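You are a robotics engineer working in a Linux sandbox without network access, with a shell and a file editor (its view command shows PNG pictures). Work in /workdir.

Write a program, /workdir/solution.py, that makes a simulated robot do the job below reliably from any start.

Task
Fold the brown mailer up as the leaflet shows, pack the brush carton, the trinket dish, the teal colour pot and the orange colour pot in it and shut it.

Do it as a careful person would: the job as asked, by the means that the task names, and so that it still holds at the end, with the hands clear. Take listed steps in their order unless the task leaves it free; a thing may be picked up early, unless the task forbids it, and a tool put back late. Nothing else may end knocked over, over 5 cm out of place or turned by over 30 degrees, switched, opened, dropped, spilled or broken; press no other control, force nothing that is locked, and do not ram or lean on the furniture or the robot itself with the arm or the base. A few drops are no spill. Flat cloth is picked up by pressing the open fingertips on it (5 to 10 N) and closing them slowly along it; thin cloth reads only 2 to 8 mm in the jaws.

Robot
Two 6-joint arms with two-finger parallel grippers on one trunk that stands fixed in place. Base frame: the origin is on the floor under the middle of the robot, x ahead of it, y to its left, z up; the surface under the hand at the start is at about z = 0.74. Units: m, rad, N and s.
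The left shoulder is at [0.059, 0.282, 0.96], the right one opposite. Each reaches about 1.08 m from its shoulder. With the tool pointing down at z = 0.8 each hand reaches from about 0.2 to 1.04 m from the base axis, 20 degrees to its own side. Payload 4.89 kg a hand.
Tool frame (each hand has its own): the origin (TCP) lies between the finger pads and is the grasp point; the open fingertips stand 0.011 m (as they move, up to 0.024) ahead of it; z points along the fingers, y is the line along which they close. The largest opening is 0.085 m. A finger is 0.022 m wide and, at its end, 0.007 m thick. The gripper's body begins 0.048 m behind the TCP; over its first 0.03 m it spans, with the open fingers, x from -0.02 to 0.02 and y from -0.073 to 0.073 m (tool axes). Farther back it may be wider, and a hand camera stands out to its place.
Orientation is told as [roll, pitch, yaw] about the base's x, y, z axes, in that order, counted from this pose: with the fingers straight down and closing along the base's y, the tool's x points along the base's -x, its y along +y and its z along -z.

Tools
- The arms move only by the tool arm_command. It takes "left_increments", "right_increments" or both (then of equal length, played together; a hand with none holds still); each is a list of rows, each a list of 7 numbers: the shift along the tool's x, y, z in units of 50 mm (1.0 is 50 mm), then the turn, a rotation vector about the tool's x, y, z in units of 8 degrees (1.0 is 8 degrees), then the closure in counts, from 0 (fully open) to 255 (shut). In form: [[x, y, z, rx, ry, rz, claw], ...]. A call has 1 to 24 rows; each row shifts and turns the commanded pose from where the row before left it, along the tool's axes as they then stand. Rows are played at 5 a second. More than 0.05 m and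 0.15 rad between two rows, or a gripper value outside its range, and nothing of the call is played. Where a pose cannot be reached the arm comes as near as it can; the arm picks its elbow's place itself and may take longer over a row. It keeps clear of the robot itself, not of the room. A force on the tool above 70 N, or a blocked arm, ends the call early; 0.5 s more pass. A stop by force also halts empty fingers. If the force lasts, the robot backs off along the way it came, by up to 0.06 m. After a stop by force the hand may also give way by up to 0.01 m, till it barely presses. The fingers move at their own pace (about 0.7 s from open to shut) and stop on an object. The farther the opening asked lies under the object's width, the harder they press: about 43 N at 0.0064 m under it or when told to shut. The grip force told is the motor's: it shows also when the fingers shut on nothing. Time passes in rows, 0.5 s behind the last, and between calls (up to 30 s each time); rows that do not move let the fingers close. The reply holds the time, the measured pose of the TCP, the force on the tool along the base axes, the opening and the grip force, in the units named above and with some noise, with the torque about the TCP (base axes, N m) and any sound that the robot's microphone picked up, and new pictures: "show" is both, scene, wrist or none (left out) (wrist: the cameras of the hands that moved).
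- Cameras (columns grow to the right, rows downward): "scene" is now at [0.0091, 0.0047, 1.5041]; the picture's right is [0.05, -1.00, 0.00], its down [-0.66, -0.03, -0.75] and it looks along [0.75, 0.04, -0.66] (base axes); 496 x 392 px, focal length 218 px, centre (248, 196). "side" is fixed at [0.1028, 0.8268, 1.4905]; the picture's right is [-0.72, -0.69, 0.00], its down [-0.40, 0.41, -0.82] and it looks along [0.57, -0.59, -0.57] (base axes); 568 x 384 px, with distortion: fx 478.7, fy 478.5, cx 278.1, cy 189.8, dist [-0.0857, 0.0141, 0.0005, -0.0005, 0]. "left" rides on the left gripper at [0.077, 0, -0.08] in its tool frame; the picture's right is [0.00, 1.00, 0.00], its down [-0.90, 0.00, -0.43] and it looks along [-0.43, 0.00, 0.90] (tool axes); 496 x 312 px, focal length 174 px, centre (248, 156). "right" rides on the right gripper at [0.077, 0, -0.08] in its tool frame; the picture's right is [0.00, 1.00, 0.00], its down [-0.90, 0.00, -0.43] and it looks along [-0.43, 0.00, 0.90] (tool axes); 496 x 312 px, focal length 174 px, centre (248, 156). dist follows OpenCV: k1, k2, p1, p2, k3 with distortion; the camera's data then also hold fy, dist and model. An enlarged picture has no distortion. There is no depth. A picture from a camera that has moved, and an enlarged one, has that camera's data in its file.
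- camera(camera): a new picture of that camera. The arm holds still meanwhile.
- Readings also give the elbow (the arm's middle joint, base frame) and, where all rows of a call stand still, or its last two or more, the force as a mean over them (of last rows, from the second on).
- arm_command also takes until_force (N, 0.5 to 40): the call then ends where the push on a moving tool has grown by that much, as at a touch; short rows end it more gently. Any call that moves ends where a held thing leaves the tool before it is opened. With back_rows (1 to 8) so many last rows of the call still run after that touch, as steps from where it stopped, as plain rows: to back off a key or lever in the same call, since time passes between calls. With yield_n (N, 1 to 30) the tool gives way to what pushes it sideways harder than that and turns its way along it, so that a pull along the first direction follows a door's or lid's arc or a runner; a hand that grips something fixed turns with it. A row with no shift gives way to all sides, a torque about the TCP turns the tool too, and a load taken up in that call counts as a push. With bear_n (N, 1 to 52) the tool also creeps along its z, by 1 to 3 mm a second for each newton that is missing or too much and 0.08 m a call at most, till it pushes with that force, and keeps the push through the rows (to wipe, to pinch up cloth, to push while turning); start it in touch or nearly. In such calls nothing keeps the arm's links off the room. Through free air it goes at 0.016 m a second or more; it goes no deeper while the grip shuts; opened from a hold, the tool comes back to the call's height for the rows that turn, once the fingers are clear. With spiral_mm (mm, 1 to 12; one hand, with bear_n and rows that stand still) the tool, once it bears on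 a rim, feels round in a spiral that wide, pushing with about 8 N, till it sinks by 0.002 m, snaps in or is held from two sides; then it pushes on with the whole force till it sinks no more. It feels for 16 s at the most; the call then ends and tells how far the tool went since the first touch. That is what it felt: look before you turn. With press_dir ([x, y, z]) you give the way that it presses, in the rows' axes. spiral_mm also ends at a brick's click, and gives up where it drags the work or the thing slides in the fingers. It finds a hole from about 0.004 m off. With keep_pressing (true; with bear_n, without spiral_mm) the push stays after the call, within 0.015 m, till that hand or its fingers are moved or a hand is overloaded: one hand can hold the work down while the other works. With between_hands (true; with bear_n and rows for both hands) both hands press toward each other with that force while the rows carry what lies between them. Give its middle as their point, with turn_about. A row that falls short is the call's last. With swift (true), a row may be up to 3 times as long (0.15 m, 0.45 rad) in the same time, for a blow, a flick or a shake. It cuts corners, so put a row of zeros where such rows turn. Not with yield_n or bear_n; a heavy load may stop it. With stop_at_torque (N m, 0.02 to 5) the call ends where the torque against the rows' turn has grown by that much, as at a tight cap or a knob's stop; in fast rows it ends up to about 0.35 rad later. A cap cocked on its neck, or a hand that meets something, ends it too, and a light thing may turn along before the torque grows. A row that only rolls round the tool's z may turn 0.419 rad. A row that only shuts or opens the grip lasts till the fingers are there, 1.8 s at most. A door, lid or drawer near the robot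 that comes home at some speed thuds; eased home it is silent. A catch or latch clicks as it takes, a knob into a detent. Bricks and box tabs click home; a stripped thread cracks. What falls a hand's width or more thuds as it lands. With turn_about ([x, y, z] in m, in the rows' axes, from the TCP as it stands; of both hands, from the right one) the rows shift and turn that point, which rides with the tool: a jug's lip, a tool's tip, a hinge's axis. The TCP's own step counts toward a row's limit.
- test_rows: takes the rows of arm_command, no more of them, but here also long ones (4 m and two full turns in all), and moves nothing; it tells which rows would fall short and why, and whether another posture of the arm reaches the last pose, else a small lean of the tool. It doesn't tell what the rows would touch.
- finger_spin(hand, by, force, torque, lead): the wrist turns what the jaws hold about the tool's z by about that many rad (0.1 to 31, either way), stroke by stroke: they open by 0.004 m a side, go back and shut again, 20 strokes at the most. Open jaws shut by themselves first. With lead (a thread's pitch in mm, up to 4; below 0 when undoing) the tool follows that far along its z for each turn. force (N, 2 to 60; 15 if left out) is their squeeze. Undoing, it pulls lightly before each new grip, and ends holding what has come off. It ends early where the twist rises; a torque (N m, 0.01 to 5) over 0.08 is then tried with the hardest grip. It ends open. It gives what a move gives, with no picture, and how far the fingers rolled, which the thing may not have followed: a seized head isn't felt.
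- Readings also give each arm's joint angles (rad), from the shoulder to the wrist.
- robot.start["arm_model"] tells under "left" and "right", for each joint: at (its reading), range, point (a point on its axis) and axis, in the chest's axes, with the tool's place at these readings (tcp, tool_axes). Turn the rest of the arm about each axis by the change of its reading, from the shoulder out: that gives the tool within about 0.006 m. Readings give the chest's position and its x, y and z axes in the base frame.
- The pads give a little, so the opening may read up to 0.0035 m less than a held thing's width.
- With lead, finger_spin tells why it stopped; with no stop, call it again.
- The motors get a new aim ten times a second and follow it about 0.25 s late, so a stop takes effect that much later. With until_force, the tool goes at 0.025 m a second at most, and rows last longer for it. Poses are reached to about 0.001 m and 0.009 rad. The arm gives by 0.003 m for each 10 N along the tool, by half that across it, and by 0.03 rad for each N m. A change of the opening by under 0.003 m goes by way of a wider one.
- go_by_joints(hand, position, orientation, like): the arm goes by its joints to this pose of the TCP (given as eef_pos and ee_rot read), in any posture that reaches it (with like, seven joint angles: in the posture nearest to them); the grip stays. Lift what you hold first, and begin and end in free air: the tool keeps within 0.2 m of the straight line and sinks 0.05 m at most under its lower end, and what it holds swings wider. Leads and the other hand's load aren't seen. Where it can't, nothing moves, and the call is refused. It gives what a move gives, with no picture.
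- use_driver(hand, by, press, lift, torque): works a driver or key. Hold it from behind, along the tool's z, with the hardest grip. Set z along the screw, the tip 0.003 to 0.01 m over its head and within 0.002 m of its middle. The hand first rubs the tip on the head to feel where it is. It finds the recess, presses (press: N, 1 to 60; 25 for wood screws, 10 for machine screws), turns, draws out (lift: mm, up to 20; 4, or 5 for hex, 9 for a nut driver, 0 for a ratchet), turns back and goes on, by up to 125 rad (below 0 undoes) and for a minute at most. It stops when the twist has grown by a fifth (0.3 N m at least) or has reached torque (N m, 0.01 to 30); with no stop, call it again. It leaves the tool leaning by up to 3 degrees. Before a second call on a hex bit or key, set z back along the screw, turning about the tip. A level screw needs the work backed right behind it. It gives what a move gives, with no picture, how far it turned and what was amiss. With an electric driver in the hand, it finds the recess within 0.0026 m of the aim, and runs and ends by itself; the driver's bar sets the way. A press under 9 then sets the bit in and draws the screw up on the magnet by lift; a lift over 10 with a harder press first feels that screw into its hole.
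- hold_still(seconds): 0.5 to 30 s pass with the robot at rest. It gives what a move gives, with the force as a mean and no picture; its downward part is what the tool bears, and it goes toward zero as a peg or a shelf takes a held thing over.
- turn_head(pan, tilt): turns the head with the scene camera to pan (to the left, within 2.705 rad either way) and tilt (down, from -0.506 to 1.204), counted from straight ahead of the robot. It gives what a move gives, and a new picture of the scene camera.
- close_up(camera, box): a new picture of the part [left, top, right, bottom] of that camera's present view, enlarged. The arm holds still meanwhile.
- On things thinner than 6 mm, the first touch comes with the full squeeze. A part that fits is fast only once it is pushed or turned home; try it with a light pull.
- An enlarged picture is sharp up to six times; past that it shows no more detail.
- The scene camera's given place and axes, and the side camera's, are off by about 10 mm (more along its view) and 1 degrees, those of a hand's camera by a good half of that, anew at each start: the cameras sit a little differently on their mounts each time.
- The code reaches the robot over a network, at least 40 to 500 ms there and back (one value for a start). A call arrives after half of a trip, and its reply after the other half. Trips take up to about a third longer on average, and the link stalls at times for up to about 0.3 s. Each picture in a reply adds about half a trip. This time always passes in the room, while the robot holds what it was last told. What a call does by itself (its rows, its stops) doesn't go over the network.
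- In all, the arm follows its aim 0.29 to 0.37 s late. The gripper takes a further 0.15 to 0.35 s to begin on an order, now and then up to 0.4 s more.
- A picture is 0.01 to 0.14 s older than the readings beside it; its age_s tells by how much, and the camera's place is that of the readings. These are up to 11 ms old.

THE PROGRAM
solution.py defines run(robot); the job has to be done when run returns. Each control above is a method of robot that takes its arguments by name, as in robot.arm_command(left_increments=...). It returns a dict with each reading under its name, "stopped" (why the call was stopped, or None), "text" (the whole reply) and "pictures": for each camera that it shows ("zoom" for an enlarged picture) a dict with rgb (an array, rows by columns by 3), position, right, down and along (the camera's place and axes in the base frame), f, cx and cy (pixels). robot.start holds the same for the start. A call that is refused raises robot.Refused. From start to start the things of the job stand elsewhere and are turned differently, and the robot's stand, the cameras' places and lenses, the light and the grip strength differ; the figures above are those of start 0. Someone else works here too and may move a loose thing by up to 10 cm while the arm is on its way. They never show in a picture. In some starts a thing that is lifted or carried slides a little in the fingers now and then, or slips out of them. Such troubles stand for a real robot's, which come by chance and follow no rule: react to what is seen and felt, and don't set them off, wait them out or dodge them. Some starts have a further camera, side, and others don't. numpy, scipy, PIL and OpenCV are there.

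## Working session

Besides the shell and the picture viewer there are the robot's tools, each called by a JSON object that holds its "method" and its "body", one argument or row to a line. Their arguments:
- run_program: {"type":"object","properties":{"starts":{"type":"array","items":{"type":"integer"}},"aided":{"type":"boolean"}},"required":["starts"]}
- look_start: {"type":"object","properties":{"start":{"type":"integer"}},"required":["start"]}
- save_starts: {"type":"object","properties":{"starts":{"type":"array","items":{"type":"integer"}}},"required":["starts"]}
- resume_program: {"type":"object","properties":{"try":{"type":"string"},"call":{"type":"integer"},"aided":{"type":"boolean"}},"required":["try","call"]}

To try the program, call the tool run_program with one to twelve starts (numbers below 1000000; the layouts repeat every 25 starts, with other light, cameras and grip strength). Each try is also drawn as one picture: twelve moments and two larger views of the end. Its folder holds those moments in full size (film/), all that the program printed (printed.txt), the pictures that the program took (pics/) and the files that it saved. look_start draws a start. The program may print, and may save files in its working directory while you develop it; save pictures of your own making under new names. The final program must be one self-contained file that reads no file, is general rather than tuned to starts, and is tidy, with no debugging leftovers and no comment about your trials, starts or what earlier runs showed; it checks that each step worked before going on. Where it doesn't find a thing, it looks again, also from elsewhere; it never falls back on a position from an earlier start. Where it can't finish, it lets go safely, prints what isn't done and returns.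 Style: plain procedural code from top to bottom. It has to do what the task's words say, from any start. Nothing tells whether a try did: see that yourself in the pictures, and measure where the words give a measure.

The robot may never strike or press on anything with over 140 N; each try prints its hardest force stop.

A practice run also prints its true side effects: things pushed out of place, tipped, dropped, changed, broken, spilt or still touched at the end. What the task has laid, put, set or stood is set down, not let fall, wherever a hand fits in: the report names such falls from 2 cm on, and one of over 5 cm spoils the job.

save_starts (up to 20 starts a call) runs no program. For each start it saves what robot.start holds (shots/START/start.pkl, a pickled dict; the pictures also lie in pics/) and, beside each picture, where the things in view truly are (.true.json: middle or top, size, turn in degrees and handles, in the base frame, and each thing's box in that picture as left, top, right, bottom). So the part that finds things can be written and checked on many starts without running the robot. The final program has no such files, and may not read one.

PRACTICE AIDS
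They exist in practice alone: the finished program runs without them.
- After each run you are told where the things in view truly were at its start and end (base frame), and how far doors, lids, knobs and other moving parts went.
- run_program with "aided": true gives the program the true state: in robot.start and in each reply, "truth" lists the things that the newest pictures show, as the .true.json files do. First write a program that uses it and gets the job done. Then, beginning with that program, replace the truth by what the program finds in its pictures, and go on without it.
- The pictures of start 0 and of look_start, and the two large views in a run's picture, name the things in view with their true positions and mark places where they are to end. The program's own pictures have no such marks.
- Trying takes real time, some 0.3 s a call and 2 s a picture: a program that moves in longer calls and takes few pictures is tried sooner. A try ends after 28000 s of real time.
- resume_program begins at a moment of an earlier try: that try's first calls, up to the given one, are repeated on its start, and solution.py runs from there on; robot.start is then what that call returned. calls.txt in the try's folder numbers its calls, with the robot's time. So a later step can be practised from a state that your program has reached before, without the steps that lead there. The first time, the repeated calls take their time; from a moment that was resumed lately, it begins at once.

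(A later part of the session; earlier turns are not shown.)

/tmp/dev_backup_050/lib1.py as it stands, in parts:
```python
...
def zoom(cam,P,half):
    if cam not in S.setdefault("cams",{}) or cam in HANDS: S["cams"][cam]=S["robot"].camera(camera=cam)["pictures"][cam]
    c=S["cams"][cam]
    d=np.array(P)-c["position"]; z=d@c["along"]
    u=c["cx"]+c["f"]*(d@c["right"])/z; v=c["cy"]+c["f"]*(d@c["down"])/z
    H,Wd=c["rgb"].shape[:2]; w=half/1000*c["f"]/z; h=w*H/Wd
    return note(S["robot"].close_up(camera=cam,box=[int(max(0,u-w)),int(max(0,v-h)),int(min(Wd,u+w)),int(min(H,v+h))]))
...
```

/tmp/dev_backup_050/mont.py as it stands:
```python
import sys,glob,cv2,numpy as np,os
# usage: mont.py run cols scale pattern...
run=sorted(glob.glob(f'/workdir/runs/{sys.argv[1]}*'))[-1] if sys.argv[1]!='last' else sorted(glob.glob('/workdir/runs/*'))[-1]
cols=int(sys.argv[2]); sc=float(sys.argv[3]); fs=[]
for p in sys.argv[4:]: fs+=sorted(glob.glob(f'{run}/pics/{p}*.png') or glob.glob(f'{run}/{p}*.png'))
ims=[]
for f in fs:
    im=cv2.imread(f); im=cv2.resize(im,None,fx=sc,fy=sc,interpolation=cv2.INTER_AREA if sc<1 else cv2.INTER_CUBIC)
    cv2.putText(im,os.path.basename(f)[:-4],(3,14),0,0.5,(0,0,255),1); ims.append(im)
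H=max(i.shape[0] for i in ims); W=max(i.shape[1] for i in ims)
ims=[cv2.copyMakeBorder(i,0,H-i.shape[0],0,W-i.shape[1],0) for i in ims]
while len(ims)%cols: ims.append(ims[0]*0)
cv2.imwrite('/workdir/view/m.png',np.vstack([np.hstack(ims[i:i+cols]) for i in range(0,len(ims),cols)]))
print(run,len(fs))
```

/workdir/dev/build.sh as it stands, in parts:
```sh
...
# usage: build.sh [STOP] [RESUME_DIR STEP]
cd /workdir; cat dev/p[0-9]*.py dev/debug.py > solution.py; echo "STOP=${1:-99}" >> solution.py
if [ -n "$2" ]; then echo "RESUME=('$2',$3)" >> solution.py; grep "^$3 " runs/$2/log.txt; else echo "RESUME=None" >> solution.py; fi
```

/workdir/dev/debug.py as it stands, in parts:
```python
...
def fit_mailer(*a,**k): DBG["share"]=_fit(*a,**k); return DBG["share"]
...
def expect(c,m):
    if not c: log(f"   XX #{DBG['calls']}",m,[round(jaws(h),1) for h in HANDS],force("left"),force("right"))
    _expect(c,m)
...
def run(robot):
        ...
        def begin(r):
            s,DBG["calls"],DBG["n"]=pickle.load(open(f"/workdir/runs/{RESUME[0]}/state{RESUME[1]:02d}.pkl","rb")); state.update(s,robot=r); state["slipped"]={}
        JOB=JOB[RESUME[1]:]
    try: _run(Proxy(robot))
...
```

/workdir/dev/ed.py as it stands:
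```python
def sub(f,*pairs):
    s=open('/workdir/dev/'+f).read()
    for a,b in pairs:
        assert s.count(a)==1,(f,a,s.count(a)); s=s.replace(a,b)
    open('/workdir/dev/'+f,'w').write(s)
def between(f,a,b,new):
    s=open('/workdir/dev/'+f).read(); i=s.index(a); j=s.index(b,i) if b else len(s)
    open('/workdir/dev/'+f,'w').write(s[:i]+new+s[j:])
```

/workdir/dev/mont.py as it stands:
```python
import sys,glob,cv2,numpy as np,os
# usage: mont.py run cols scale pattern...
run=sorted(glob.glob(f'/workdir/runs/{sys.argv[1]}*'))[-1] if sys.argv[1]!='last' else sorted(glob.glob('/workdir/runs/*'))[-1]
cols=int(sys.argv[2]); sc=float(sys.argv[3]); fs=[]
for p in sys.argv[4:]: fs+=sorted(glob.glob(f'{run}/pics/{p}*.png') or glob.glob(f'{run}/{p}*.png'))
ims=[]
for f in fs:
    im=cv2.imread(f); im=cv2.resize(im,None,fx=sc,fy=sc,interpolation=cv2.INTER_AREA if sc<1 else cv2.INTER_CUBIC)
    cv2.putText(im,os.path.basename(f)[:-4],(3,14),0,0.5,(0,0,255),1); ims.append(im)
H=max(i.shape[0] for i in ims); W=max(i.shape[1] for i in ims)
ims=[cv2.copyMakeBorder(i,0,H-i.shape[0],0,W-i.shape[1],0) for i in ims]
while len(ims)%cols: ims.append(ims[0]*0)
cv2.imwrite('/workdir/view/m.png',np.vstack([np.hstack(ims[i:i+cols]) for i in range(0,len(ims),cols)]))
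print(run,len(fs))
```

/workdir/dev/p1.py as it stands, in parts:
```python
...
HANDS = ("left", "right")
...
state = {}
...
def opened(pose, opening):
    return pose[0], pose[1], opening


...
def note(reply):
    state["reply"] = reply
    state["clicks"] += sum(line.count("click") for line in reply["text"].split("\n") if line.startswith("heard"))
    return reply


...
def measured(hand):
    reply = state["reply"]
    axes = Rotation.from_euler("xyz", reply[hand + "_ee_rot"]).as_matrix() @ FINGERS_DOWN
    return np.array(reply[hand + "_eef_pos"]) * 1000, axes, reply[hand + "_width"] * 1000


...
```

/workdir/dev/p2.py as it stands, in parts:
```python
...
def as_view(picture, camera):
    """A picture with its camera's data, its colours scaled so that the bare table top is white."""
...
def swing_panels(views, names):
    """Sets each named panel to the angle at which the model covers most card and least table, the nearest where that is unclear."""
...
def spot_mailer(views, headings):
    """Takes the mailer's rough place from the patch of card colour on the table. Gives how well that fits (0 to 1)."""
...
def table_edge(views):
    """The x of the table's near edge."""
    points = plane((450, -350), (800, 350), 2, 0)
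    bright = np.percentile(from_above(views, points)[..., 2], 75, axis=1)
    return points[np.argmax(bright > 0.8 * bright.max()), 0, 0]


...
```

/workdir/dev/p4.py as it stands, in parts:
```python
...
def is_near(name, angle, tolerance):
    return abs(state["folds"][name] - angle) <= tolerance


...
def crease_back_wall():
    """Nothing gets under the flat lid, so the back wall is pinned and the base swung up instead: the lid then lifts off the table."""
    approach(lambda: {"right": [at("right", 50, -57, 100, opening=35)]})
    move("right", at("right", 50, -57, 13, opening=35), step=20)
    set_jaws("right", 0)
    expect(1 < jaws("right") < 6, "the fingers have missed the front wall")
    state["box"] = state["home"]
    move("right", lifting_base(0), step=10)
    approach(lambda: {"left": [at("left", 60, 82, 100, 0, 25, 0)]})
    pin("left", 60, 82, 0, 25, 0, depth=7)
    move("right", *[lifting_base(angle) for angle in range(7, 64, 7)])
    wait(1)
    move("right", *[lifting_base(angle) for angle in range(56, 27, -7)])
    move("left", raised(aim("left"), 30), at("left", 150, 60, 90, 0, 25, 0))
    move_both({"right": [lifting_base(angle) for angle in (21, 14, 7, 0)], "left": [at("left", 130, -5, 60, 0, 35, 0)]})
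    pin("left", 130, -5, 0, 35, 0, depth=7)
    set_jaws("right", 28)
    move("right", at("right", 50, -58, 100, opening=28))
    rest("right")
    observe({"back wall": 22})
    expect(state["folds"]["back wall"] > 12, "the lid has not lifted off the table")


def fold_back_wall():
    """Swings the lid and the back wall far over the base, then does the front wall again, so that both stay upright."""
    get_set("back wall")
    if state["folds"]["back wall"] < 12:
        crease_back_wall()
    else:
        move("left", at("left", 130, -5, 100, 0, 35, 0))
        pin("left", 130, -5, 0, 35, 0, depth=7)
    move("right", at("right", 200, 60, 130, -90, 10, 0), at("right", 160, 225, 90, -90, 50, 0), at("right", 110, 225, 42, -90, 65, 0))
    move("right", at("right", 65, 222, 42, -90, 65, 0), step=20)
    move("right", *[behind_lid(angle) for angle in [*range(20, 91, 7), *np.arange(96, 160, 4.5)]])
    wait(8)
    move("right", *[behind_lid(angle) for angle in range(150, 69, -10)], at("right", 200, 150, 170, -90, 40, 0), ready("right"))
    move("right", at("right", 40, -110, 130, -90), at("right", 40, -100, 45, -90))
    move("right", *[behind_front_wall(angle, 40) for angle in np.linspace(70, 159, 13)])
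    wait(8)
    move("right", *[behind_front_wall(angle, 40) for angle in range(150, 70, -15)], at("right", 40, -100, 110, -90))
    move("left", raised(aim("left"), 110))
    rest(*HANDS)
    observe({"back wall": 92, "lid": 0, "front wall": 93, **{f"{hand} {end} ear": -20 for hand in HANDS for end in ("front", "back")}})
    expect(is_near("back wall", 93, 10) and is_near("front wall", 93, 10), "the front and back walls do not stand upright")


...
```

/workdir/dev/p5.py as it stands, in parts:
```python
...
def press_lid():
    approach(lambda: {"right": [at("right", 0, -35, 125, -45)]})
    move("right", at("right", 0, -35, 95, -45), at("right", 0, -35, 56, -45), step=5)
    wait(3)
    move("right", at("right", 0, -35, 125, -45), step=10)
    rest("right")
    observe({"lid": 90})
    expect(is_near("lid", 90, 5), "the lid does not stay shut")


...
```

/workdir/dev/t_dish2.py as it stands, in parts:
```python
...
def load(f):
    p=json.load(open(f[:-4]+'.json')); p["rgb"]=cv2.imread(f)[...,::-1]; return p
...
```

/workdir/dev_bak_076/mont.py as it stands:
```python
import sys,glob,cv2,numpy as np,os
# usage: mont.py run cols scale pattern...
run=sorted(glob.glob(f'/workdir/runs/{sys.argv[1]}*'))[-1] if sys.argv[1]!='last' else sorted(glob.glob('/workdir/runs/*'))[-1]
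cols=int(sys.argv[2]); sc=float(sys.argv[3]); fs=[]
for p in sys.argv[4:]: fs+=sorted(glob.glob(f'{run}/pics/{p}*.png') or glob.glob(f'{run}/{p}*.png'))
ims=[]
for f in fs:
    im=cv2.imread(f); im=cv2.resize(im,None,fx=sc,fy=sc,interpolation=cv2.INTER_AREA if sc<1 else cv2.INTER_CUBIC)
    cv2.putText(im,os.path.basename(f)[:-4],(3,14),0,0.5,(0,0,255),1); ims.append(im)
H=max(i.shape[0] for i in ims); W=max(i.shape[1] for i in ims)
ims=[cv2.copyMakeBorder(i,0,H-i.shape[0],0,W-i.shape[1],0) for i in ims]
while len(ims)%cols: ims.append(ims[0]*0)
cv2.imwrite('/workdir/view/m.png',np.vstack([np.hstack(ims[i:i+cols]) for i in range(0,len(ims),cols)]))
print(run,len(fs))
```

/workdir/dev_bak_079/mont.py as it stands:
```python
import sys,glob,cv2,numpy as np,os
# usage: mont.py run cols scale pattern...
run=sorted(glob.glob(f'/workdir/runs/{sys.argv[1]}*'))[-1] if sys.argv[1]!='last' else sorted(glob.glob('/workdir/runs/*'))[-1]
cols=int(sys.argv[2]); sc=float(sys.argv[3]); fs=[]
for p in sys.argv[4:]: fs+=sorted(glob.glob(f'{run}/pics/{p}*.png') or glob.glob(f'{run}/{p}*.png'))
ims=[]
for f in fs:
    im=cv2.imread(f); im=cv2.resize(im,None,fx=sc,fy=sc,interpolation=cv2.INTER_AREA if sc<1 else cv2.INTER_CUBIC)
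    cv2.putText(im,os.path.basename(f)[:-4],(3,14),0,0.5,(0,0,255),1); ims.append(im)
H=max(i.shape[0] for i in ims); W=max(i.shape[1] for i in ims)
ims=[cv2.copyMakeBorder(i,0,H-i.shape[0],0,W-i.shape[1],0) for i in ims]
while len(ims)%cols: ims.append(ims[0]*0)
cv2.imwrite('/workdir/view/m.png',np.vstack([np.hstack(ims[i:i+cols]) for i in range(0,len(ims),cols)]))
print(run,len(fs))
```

View /workdir/view/a.png

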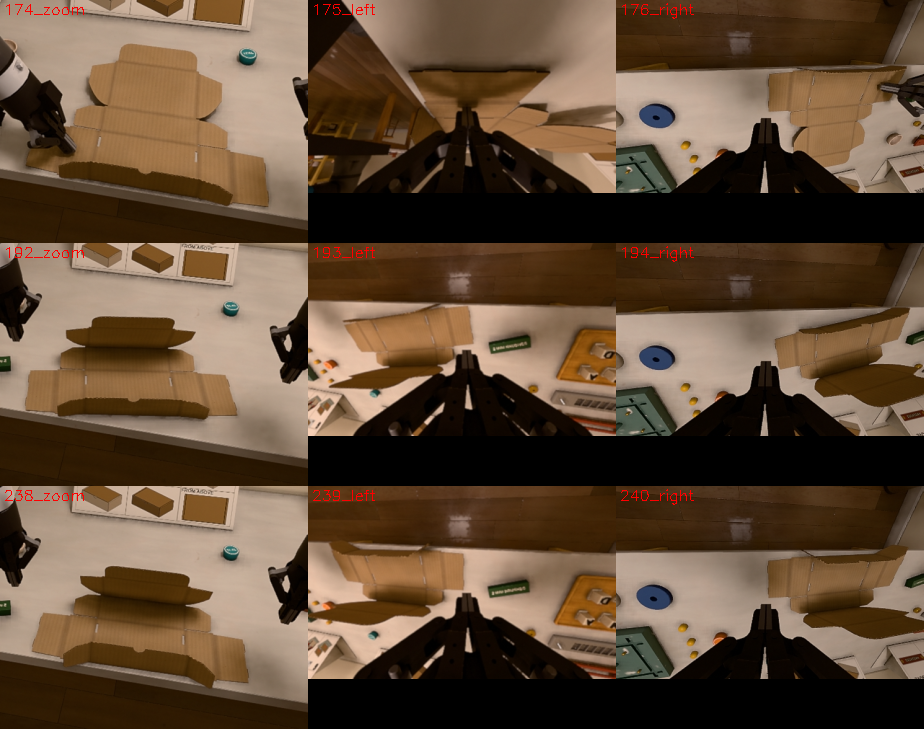

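```bash
cd /workdir && python3 dev/mont.py 079_start118 2 1.0 149_zoom 157_zoom 158_left 174_zoom && cp view/m.png view/a.png; python3 - <<'E'
import json
for n in ('150_left','151_right','158_left','159_right','175_left','176_right'):
    j=json.load(open(f'/workdir/runs/079_start118/pics/{n}.json')); print(n,j['position'],j['along'])
E
python3 dev/mont.py 079_start126 3 0.8 654_zoom 655_left 656_right 697_zoom 698_left 699_right; cp view/m.png view/b.png
```

```text
/workdir/runs/079_start118 4
150_left [0.556, 0.2464, 0.9918] [0.4339, -0.1558, -0.8874]
151_right [0.5992, -0.1261, 0.9408] [-0.0052, 0.4263, -0.9045]
158_left [0.739, 0.1718, 0.9033] [0.0022, -0.7722, -0.6353]
159_right [0.5982, -0.1274, 0.8554] [-0.0005, 0.4266, -0.9044]
175_left [0.6522, 0.2517, 0.7871] [0.003, -0.8784, -0.4778]
176_right [0.5513, -0.2498, 0.9877] [0.4336, 0.157, -0.8874]
/workdir/runs/079_start126 6
```

View /workdir/view/a.png

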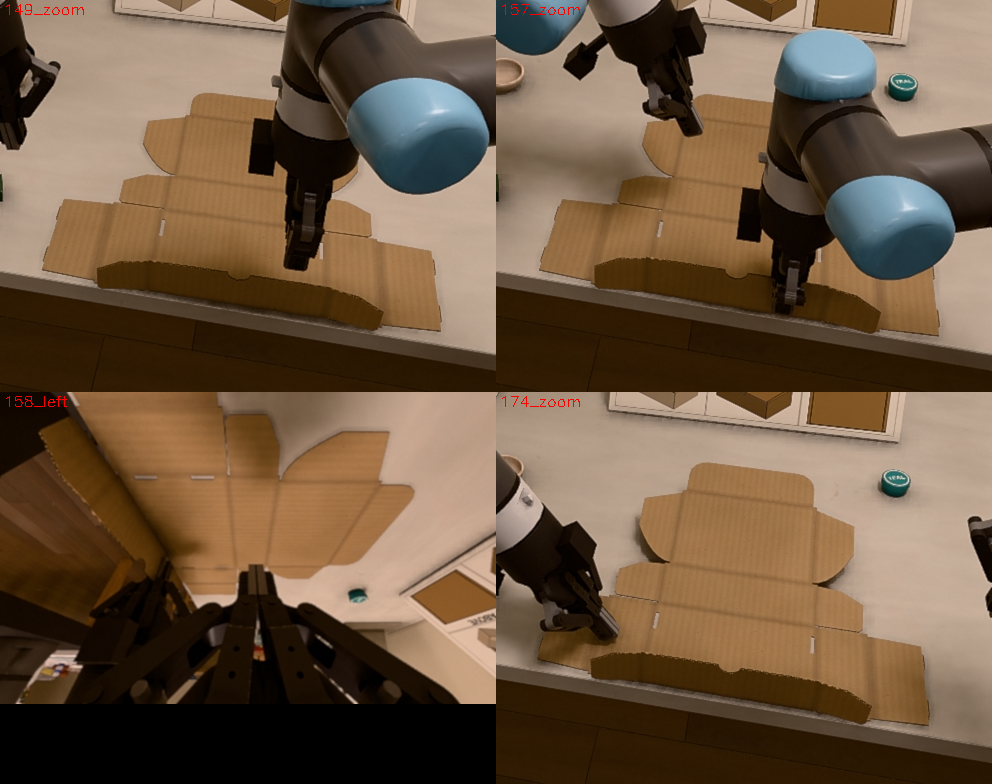

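View /workdir/view/b.png

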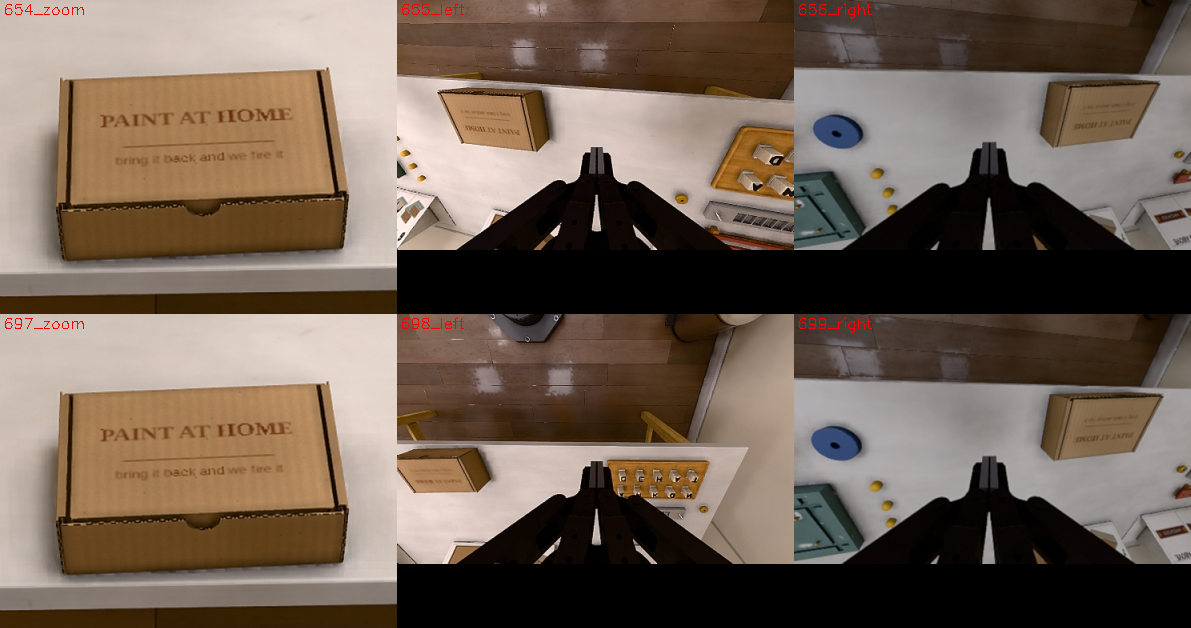

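```bash
cd /workdir && cat > dev/off.py <<'E'
import glob,json,cv2,numpy as np,os
exec(''.join(open(f).read() for f in sorted(glob.glob('/workdir/dev/p[0-9]*.py'))))
np.set_printoptions(precision=1,suppress=True,linewidth=200)
def load(f):
    j=json.load(open(f[:-4]+'.json')); j['rgb']=cv2.imread(f)[...,::-1]; n=os.path.basename(f)[4:-4]
    return as_view(j,'scene' if n=='zoom' else n)
def pics(run): return [f for f in sorted(glob.glob(f'/workdir/runs/{run}/pics/*.png')) if not os.path.basename(f).startswith('000')]
def calib(run):
    state.update(folds={},items={},box=np.array([800.,0,0]),edge=0,mounts={c:np.zeros(6) for c in('scene',)+HANDS})
    F=pics(run); V=[load(f) for f in F[:3]]; state['edge']=table_edge(V); spot_mailer(V,range(-180,180,5)); fit_mailer(V,reaches=(20,12,6))
    V+=[load(f) for f in F[3:11]]; s=fit_mailer(V,reaches=(30,20,12,6,3,2),calibrate=('scene',)+HANDS); state['edge']=table_edge(V[:3]); return s
def obs(run,n,box,folds,exp):
    F=pics(run); k=[i for i,f in enumerate(F) if os.path.basename(f).startswith(f'{n:03d}')][0]
    state['box']=np.array(box,float); state['folds']={**folds,**exp}; V=[load(f) for f in F[k:k+3]]; L=list(exp)
    if L: fit_mailer(V,L,(12,6)); swing_panels(V,L)
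    s=fit_mailer(V,L); print(run,n,f's{s:.2f}',state['box'],{k:round(state['folds'][k],1) for k in L}); return V
SHUT={'front wall':86,'back wall':88,'lid':90,'tuck flap':92,**{f'{h} {p}':90 for h in HANDS for p in('outer wall','wall top','inner wall','front ear','back ear')},'left wing':95,'right wing':95}
E
python3 - <<'E'
exec(open('/workdir/dev/off.py').read())
r='079_start118'; print(calib(r),state['edge'])
F={'front wall':83,'left front ear':-10,'right front ear':-10}
obs(r,157,(660,0,0),F,{'front wall':83})
obs(r,174,(660,0,0),F,{'back wall':22})
obs(r,174,(660,0,0),F,{'back wall':22,'lid':0})
obs(r,174,(660,0,0),F,{'back wall':5,'lid':20})
obs(r,192,(660,0,0),F,{'back wall':22,'lid':60,'front wall':90})
obs(r,192,(660,0,0),F,{'back wall':92,'lid':0,'front wall':90})
obs(r,308,(660,0,0),F,{'back wall':22,'lid':60,'front wall':90})
r='079_start126'; print(calib(r),state['edge'])
for n in (642,647,654,697):
    obs(r,n,(662,3,2),SHUT,{'back wall':90,'lid':74 if n<650 else 90})
for bw in (84,88,92): obs(r,654,(662,3,2),{**SHUT,'back wall':bw},{'lid':90})
E
```

```text
0.8459780621572212 596.0
079_start118 157 s0.78 [655.9  -3.6   0.5] {'front wall': np.float64(90.6)}
079_start118 174 s0.66 [657.2  -0.9  -0. ] {'back wall': np.float64(13.7)}
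079_start118 174 s0.66 [657.2  -1.   -0. ] {'back wall': np.float64(14.1), 'lid': np.float64(-0.6)}
079_start118 174 s0.66 [657.3  -1.   -0. ] {'back wall': np.float64(14.1), 'lid': np.float64(-0.7)}
079_start118 192 s0.67 [680.9  21.5  10.1] {'back wall': np.float64(23.1), 'lid': np.float64(91.9), 'front wall': np.float64(100.0)}
079_start118 192 s0.38 [677.3  20.6   8.7] {'back wall': np.float64(7.3), 'lid': np.float64(103.0), 'front wall': np.float64(105.8)}
079_start118 308 s0.65 [664.5   1.8   2. ] {'back wall': np.float64(22.8), 'lid': np.float64(93.7), 'front wall': np.float64(85.7)}
0.9711174242424242 594.0
079_start126 642 s0.80 [661.5   1.5   2.4] {'back wall': np.float64(91.9), 'lid': np.float64(76.6)}
079_start126 647 s0.81 [661.7   1.6   2.4] {'back wall': np.float64(92.1), 'lid': np.float64(76.0)}
079_start126 654 s0.80 [661.4   1.6   2.4] {'back wall': np.float64(91.7), 'lid': np.float64(90.0)}
079_start126 697 s0.85 [661.3   1.7   2.4] {'back wall': np.float64(91.5), 'lid': np.float64(107.6)}
079_start126 654 s0.56 [661.4   1.6   2.4] {'lid': np.float64(99.8)}
079_start126 654 s0.63 [661.    1.6   2.5] {'lid': np.float64(88.2)}
079_start126 654 s0.77 [661.5   1.6   2.4] {'lid': np.float64(83.1)}
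```

```bash
cd /workdir && ls runs/079_start119/pics/*zoom.png | sed 's/.*\///' | tail -18 | tr '\n' ' '; tail -125 runs/079_start119/calls.txt | awk '{printf "%s:%.0f:%s ",$1,$2,substr($4,1,2)}'; python3 - <<'E'
import subprocess,glob,os
F=[os.path.basename(f)[:-4] for f in sorted(glob.glob('/workdir/runs/079_start119/pics/*zoom.png'))][-15:-1]
subprocess.run(['python3','dev/mont.py','079_start119','5','0.6']+F)
E
```

```text
515_zoom.png 519_zoom.png 523_zoom.png 539_zoom.png 543_zoom.png 547_zoom.png 572_zoom.png 579_zoom.png 583_zoom.png 605_zoom.png 612_zoom.png 617_zoom.png 639_zoom.png 647_zoom.png 651_zoom.png 673_zoom.png 677_zoom.png 685_zoom.png 509:752:ar 510:754:ar 511:755:ar 512:758:ar 513:760:ar 514:761:ar 515:763:ar 516:764:ar 517:766:ar 518:769:ar 519:770:ar 520:774:ar 521:774:cl 522:774:ca 523:774:ca 524:776:ho 525:778:ar 526:780:ar 527:782:ar 528:782:cl 529:783:ca 530:783:ca 531:786:ar 532:786:cl 533:787:ca 534:787:ca 535:789:ar 536:791:ar 537:792:ar 538:796:ar 539:798:ar 540:800:ar 541:801:ar 542:803:ar 543:805:ar 544:807:ar 545:808:ar 546:810:ar 547:812:ar 548:813:ar 549:816:ar 550:819:ar 551:820:ar 552:823:ar 553:823:cl 554:823:ca 555:823:ca 556:825:ho 557:827:ar 558:829:ar 559:831:ar 560:831:cl 561:831:ca 562:832:ca 563:835:ar 564:835:cl 565:835:ca 566:836:ca 567:838:ar 568:840:ar 569:841:ar 570:842:ar 571:846:ar 572:848:ar 573:850:ar 574:852:ar 575:854:ar 576:856:ar 577:857:ar 578:858:ar 579:860:ar 580:862:ar 581:863:ar 582:866:ar 583:869:ar 584:870:ar 585:873:ar 586:873:cl 587:874:ca 588:874:ca 589:875:ho 590:877:ar 591:880:ar 592:882:ar 593:882:cl 594:882:ca 595:882:ca 596:886:ar 597:886:cl 598:886:ca 599:886:ca 600:888:ar 601:890:ar 602:892:ar 603:892:ar 604:897:ar 605:898:ar 606:900:ar 607:902:ar 608:904:ar 609:906:ar 610:907:ar 611:908:ar 612:910:ar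 613:912:ar 614:914:ar 615:915:ar 616:917:ar 617:918:ar 618:922:ar 619:922:cl 620:922:ca 621:922:ca 622:924:ar 623:924:cl 624:925:ca 625:925:ca 626:928:ar 627:932:ho 628:934:ar 629:936:ar 630:936:cl 631:937:ca 632:937:ca 633:939:ar /workdir/runs/079_start119 14
```

View /workdir/view/m.png

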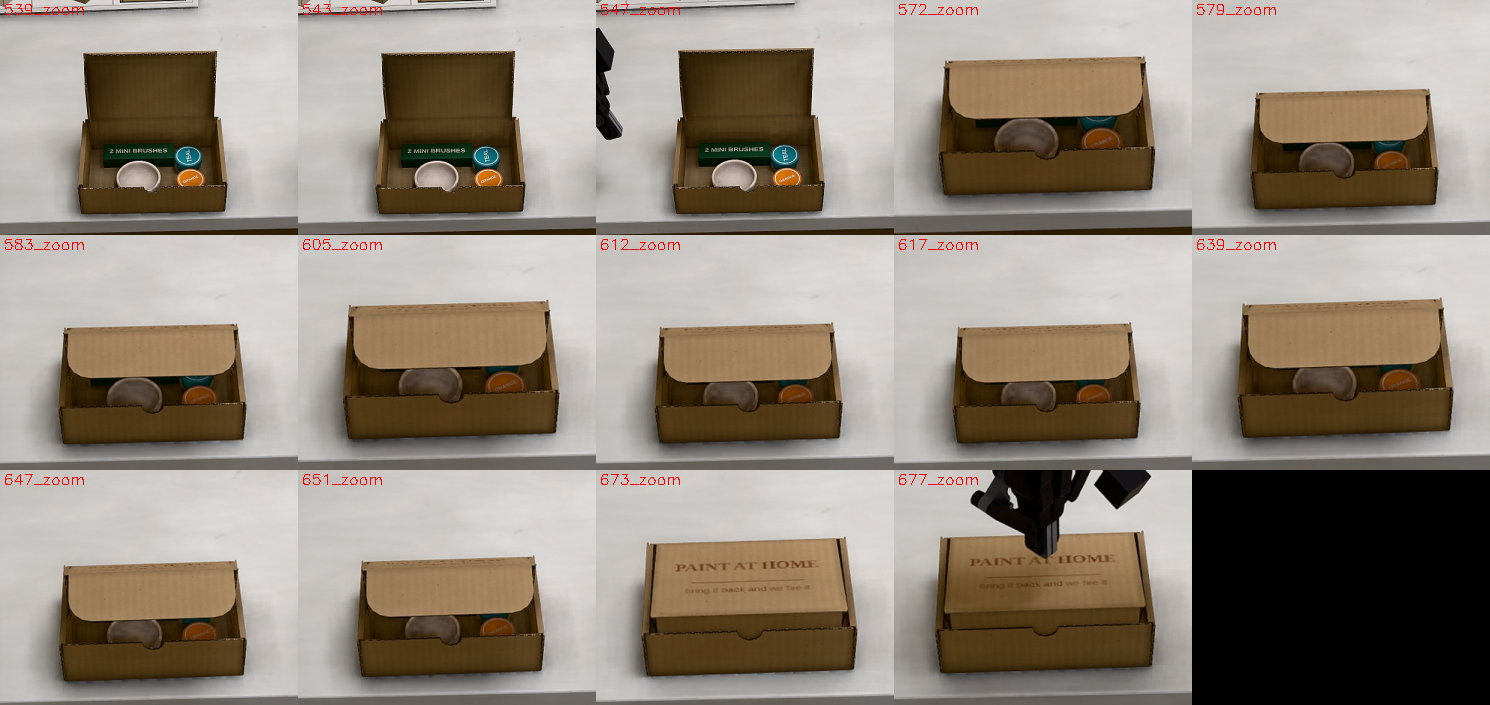

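```bash
cd /workdir && cat >> dev/off.py <<'E'
import pickle
def make_state(run,step,call):
    old=pickle.load(open('/workdir/runs/078_start116/state17.pkl','rb'))[0]
    state.update(clicks=0,carried=None,slipped={},seats={},shoulders=old['shoulders'],clutter=np.array([[2000.,0]]),home=np.array([state['edge']+62,state['box'][1],0]),aim=None)
    b,f=state['box'],state['folds']; state['box'],state['folds']=np.array([800.,0,0]),{}
    state['head view']=load(f'/workdir/runs/{run}/pics/000_scene.png'); state['box'],state['folds']=b,f
    pickle.dump((dict(state),call,50),open(f'/workdir/runs/{run}/state{step:02d}.pkl','wb'))
E
python3 - <<'E'
import sys; sys.path.insert(0,'dev')
from ed import *
sub('debug.py',('''state.update(s,robot=r); state["slipped"]={}''','''state.update(s,robot=r); state["slipped"]={}
            if state["aim"] is None: note(r.start); state["aim"]={h:opened(measured(h),0) for h in HANDS}; state["readings"]=dict.fromkeys(HANDS,1)'''))
sub('p5.py',('''    expect(is_near("lid", 90, 5), "the lid does not stay shut")''','''    expect(state["folds"]["back wall"] + state["folds"]["lid"] > 172, "the lid does not stay shut")'''))
sub('p4.py',('''    expect(state["folds"]["back wall"] > 12, "the lid has not lifted off the table")''','''    expect(state["folds"]["back wall"] > 21, "the lid has not lifted far enough off the table")'''),
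('''    if state["folds"]["back wall"] < 12:''','''    if state["folds"]["back wall"] < 21:'''))
exec(open('/workdir/dev/off.py').read())
r='079_start119'; print(calib(r),state['edge'])
for n in (572,579,605,612,639,647): obs(r,n,(678,-1,1),SHUT,{'back wall':88,'lid':42,'tuck flap':65})
obs(r,673,(678,-1,1),SHUT,{'back wall':88,'lid':74})
obs(r,539,(678,-1,1),SHUT,{'back wall':88,'lid':0,'tuck flap':55,'left wing':95,'right wing':95})
make_state(r,17,494)
E
sed -n '470,510p' runs/079_start119/calls.txt | awk '{printf "%s:%.0f:%s ",$1,$2,substr($4,1,2)}'; ls runs/079_start119/pics | grep -c side
```

```text
0.984514312529329 596.0
079_start119 572 s0.85 [673.6  -0.9   0.2] {'back wall': np.float64(91.3), 'lid': np.float64(46.5), 'tuck flap': np.float64(56.5)}
079_start119 579 s0.85 [673.4  -1.    0.2] {'back wall': np.float64(91.1), 'lid': np.float64(44.4), 'tuck flap': np.float64(66.0)}
079_start119 605 s0.89 [675.   -0.9   0.4] {'back wall': np.float64(92.5), 'lid': np.float64(47.0), 'tuck flap': np.float64(57.2)}
079_start119 612 s0.86 [675.   -0.9   0.5] {'back wall': np.float64(92.5), 'lid': np.float64(47.1), 'tuck flap': np.float64(50.0)}
079_start119 639 s0.89 [677.4  -1.    0.8] {'back wall': np.float64(92.6), 'lid': np.float64(47.1), 'tuck flap': np.float64(51.5)}
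079_start119 647 s0.88 [677.3  -0.9   0.9] {'back wall': np.float64(92.5), 'lid': np.float64(46.9), 'tuck flap': np.float64(58.5)}
079_start119 673 s0.90 [678.8  -0.8   0.8] {'back wall': np.float64(92.1), 'lid': np.float64(77.7)}
079_start119 539 s0.90 [662.1   0.   -0.2] {'back wall': np.float64(85.1), 'lid': np.float64(2.2), 'tuck flap': np.float64(56.2), 'left wing': np.float64(97.4), 'right wing': np.float64(99.5)}
470:694:cl 471:694:ca 472:694:ca 473:698:ar 474:698:cl 475:698:ca 476:698:ca 477:700:ar 478:702:ar 479:706:ar 480:708:ar 481:711:ar 482:713:ho 483:715:ar 484:718:ar 485:720:ar 486:722:ar 487:723:ar 488:726:ar 489:727:cl 490:727:ca 491:727:ca 492:728:ar 493:728:cl 494:728:ca 495:729:ca 496:732:ar 497:732:cl 498:732:ca 499:733:ca 500:734:ar 501:737:ar 502:738:ar 503:739:ar 504:743:ar 505:744:ar 506:747:ar 507:749:ar 508:751:ar 509:752:ar 510:754:ar 2
```

```bash
cd /workdir; wc -l dev/p*.py; cat dev/p1.py
```

```text
  284 dev/p1.py
  409 dev/p2.py
  310 dev/p3.py
  306 dev/p4.py
  325 dev/p5.py
 1634 total
"""Folds a flat mailer into a box, packs four things in it and shuts it.

Lengths are in mm and angles in degrees. A pose is (TCP position, tool axes, jaw opening).
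The mailer's own frame has its origin in the middle of the base panel, v pointing to the lid
and u to the side. In a hand's poses u counts toward that hand's own side, and so do azimuths:
0 is outward, 90 toward the lid, -90 toward the front wall, 180 inward.
"""
import re

import cv2
import numpy as np
from scipy import ndimage
from scipy.spatial import cKDTree
from scipy.spatial.transform import Rotation

HANDS = ("left", "right")
SIDE = {"left": 1, "right": -1}
OTHER = {"left": "right", "right": "left"}
X, Y, Z = np.eye(3)
FINGERS_DOWN = np.diag([-1.0, 1.0, -1.0])
TABLE_Z = 740.0
OPEN = 85.0

state = {}


class Trouble(Exception):
    """A step did not work."""


def expect(condition, complaint):
    if not condition:
        raise Trouble(complaint)


# ---------------------------------------------------------------- geometry

def turn(axis, angle):
    return Rotation.from_rotvec(np.asarray(axis, float) * np.radians(angle)).as_matrix()


def unit(angle):
    return np.array([np.cos(np.radians(angle)), np.sin(np.radians(angle))])


def level(angle):
    return np.append(unit(angle), 0.0)


def bearing(vector):
    return np.degrees(np.arctan2(vector[1], vector[0]))


def distance(one, other):
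    """How far two places lie apart on the table."""
    return np.linalg.norm(one[:2] - other[:2])


def wrap(angle, period=360):
    return (angle + period / 2) % period - period / 2


def tip_length(opening):
    """How far the fingertips stand ahead of the TCP."""
    return np.interp(opening, [0, 21, 42, 64, 85], [23.9, 23.5, 21.5, 17.5, 10.8])


def hand_axes(camera, lean=0, toward=0):
    """Fingers down, the hand's camera on the bearing 'camera', the wrist leaning to the bearing 'toward'."""
    return turn(level(toward + 90), lean) @ turn(Z, camera + 180) @ FINGERS_DOWN


def lean_and_yaw(axes):
    """A hand's orientation as the rotation vector of its lean, with its yaw in the third place."""
    lean = np.cross(Z, -axes[:, 2])
    lean *= np.arctan2(np.linalg.norm(lean), -axes[2, 2]) / (np.linalg.norm(lean) + 1e-12)
    upright = Rotation.from_rotvec(-lean).as_matrix() @ axes
    return np.degrees(lean) + Z * bearing(-upright[:, 0])


def axes_from(angles):
    return Rotation.from_rotvec(np.radians(angles * (1, 1, 0))).as_matrix() @ turn(Z, angles[2]) @ FINGERS_DOWN


def tip_pose(point, axes, opening=0.0, offset=(0, 0, 0)):
    """The pose that has the middle of the fingertips, plus an offset in tool axes, at a point."""
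    return point - axes @ (np.asarray(offset, float) + Z * tip_length(opening)), axes, opening


def raised(pose, height):
    return pose[0] + Z * height, pose[1], pose[2]


def backed(pose, length):
    return pose[0] - pose[1][:, 2] * length, pose[1], pose[2]


def opened(pose, opening):
    return pose[0], pose[1], opening


def swung(centre, radius, angle):
    return np.add(centre, radius * unit(angle))


def box_point(u, v, z=0.0):
    x, y, heading = state["box"]
    return np.array([x, y, TABLE_Z + z]) + v * level(heading) + u * level(heading + 90)


def in_box_frame(place):
    """(u, v) of a place on the table."""
    offset, heading = place[:2] - state["box"][:2], state["box"][2]
    return np.array([offset @ unit(heading + 90), offset @ unit(heading)])


def is_in_box(place):
    return (abs(in_box_frame(place)) < (90, 58)).all()


def box_bearing(hand, azimuth):
    return state["box"][2] + SIDE[hand] * (90 - azimuth)


def at(hand, u, v, z, camera=0, lean=0, toward=0, opening=0.0, offset=(0, 0, 0)):
    """A fingertip pose in the mailer's frame, mirrored for the right hand."""
    axes = hand_axes(box_bearing(hand, camera), lean, box_bearing(hand, toward))
    return tip_pose(box_point(SIDE[hand] * u, v, z), axes, opening, offset)


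def spare_reach(hand, pose):
    """How much farther the arm could stretch at a pose."""
    wrist = pose[0] - 242 * pose[1][:, 2] - state["shoulders"][hand]
    elbow_axis = level(bearing(wrist) + 90 + SIDE[hand] * np.degrees(np.arcsin(136 / np.hypot(*wrist[:2]))))
    link = np.cross(elbow_axis, pose[1][:, 2])
    return 814 - np.linalg.norm(np.cross(elbow_axis, wrist + 100 * link / np.linalg.norm(link)))


def within_reach(hand, point, camera):
    """The most upright axes with which a hand's fingertips reach a point; it leans toward its shoulder."""
    options = [hand_axes(camera, lean, bearing(state["shoulders"][hand] - point)) for lean in range(46)]
    return next((axes for axes in options if spare_reach(hand, tip_pose(point, axes)) > 12), options[-1])


def tip_extent(axes, direction):
    """How far the shut fingertips stand out from their middle in a direction."""
    return 11 * abs(direction @ axes[:, 0]) + 7 * abs(direction @ axes[:, 1])


def ready(hand):
    """Beside the box and clear of its flaps, with the camera seeing it from the side."""
    return at(hand, 230, -25, 150, -90, 10, 0)


def viewpoint(target, length, camera, lean, toward):
    """The pose from which a hand's camera sees a point clear of the fingers."""
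    axes = hand_axes(camera, lean, toward)
    sight = axes @ turn(Y, -14) @ Z
    return target - sight * length - axes @ np.array([77.0, 0, -80]), axes, 0.0


def aside(hand):
    return tip_pose(np.array([500.0, SIDE[hand] * 430.0, TABLE_Z + 230]), FINGERS_DOWN)


# ---------------------------------------------------------------- motion

def note(reply):
    state["reply"] = reply
    state["clicks"] += sum(line.count("click") for line in reply["text"].split("\n") if line.startswith("heard"))
    return reply


def wait(seconds=0.5):
    note(state["robot"].hold_still(seconds=seconds))


def measured(hand):
    reply = state["reply"]
    axes = Rotation.from_euler("xyz", reply[hand + "_ee_rot"]).as_matrix() @ FINGERS_DOWN
    return np.array(reply[hand + "_eef_pos"]) * 1000, axes, reply[hand + "_width"] * 1000


def jaws(hand):
    return measured(hand)[2]


def force(hand):
    reply = state["reply"]
    return np.array(reply.get(hand + "_mean force", reply[hand + "_wrist_force"]))


def check_aim(hand):
    """The arm's aim is known only from its readings: each one without a load improves the estimate."""
    if np.linalg.norm(force(hand)) > 2.5:
        return
    state["readings"][hand] += 1
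    share = 1 / min(state["readings"][hand], 20)
    (position, axes, opening), now = aim(hand), measured(hand)
    twist = Rotation.from_matrix(axes.T @ now[1]).as_rotvec()
    state["aim"][hand] = position + share * (now[0] - position), axes @ Rotation.from_rotvec(share * twist).as_matrix(), opening


def rows_along(start, poses):
    rows = []
    for before, after in zip([start] + poses, poses):
        shift = before[1].T @ (after[0] - before[0]) / 50
        twist = Rotation.from_matrix(before[1].T @ after[1]).as_rotvec() / np.radians(8)
        rows.append([float(n) for n in (*shift, *twist, np.clip(255 * (1 - after[2] / OPEN), 0, 255))])
    return rows


def in_steps(ways, step, twist):
    """Cuts the hands' lists of poses into equally many steps, each short enough for a row.

    A hand turns the way that does not take its camera round the far side, where its last joint ends.
    """
    now = dict(state["aim"])
    steps = {hand: [] for hand in ways}
    for k in range(max(map(len, ways.values()))):
        goal = {hand: way[min(k, len(way) - 1)] for hand, way in ways.items()}
        shift = {hand: goal[hand][0] - now[hand][0] for hand in ways}
        swing = {hand: lean_and_yaw(goal[hand][1]) - lean_and_yaw(now[hand][1]) for hand in ways}
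        count = max(max(np.linalg.norm(shift[hand]) / step, (np.hypot(*swing[hand][:2]) + abs(swing[hand][2])) / twist) for hand in ways)
        count = max(1, int(np.ceil(count - 1e-6)))
        for hand in ways:
            steps[hand] += [(now[hand][0] + shift[hand] * part, axes_from(lean_and_yaw(now[hand][1]) + swing[hand] * part), goal[hand][2])
                            for part in np.arange(1, count + 1) / count]
        now = goal
    return steps


def reset_aim(hand):
    state["aim"][hand] = opened(measured(hand), aim(hand)[2])
    state["readings"][hand] = 1


def move_both(ways, step=40, twist=8.4):
    """Takes the hands through their lists of poses, past any that they nearly reach. After a stop each takes up its aim again."""
    steps = in_steps(ways, step, twist)
    stops = 0
    while any(steps.values()):
        rows = {hand + "_increments": rows_along(aim(hand), poses[:24]) for hand, poses in steps.items()}
        reply = note(state["robot"].arm_command(**rows))
        short = [hand for hand in steps if f"{hand} hand out of reach" in reply["text"]]
        shortfalls = re.findall(r"row (\d+):.*?short by ([\d.]+) m and ([\d.]+) rad", reply["text"])
        last_rows = re.findall(r"row (\d+)", reply["stopped"] or "") + [row for row, _, _ in shortfalls]
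        played = min(map(int, last_rows), default=24)
        for hand, poses in steps.items():
            state["aim"][hand], steps[hand] = poses[:played][-1], poses[played:]
        remaining = {hand: [aim(hand)] + steps.get(hand, []) for hand in HANDS}
        for hand in HANDS if reply["stopped"] else short:
            reset_aim(hand)
        expect(sum(float(far) < 0.02 and float(angle) < 0.1 for _, far, angle in shortfalls) >= len(short), "a pose is out of reach")
        if reply["stopped"]:
            stops += 1
            expect("held thing left" in reply["stopped"], reply["stopped"])
            expect(stops < 5 and not state["carried"], "what the hand held has slipped out")
            steps = in_steps(remaining, step + 1, 8.5)
        elif short:
            steps = in_steps(steps, step + 1, 8.5)
        elif not any(steps.values()):
            for hand in steps:
                check_aim(hand)


def move(hand, *poses, step=40, twist=8.4):
    move_both({hand: list(poses)}, step, twist)


def aim(hand):
    return state["aim"][hand]


def set_jaws(hand, opening):
    move(hand, opened(aim(hand), opening))


def rest(*hands):
    move_both({hand: [ready(hand)] for hand in hands})


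def step_aside():
    move_both({hand: [aside(hand)] for hand in HANDS})
```

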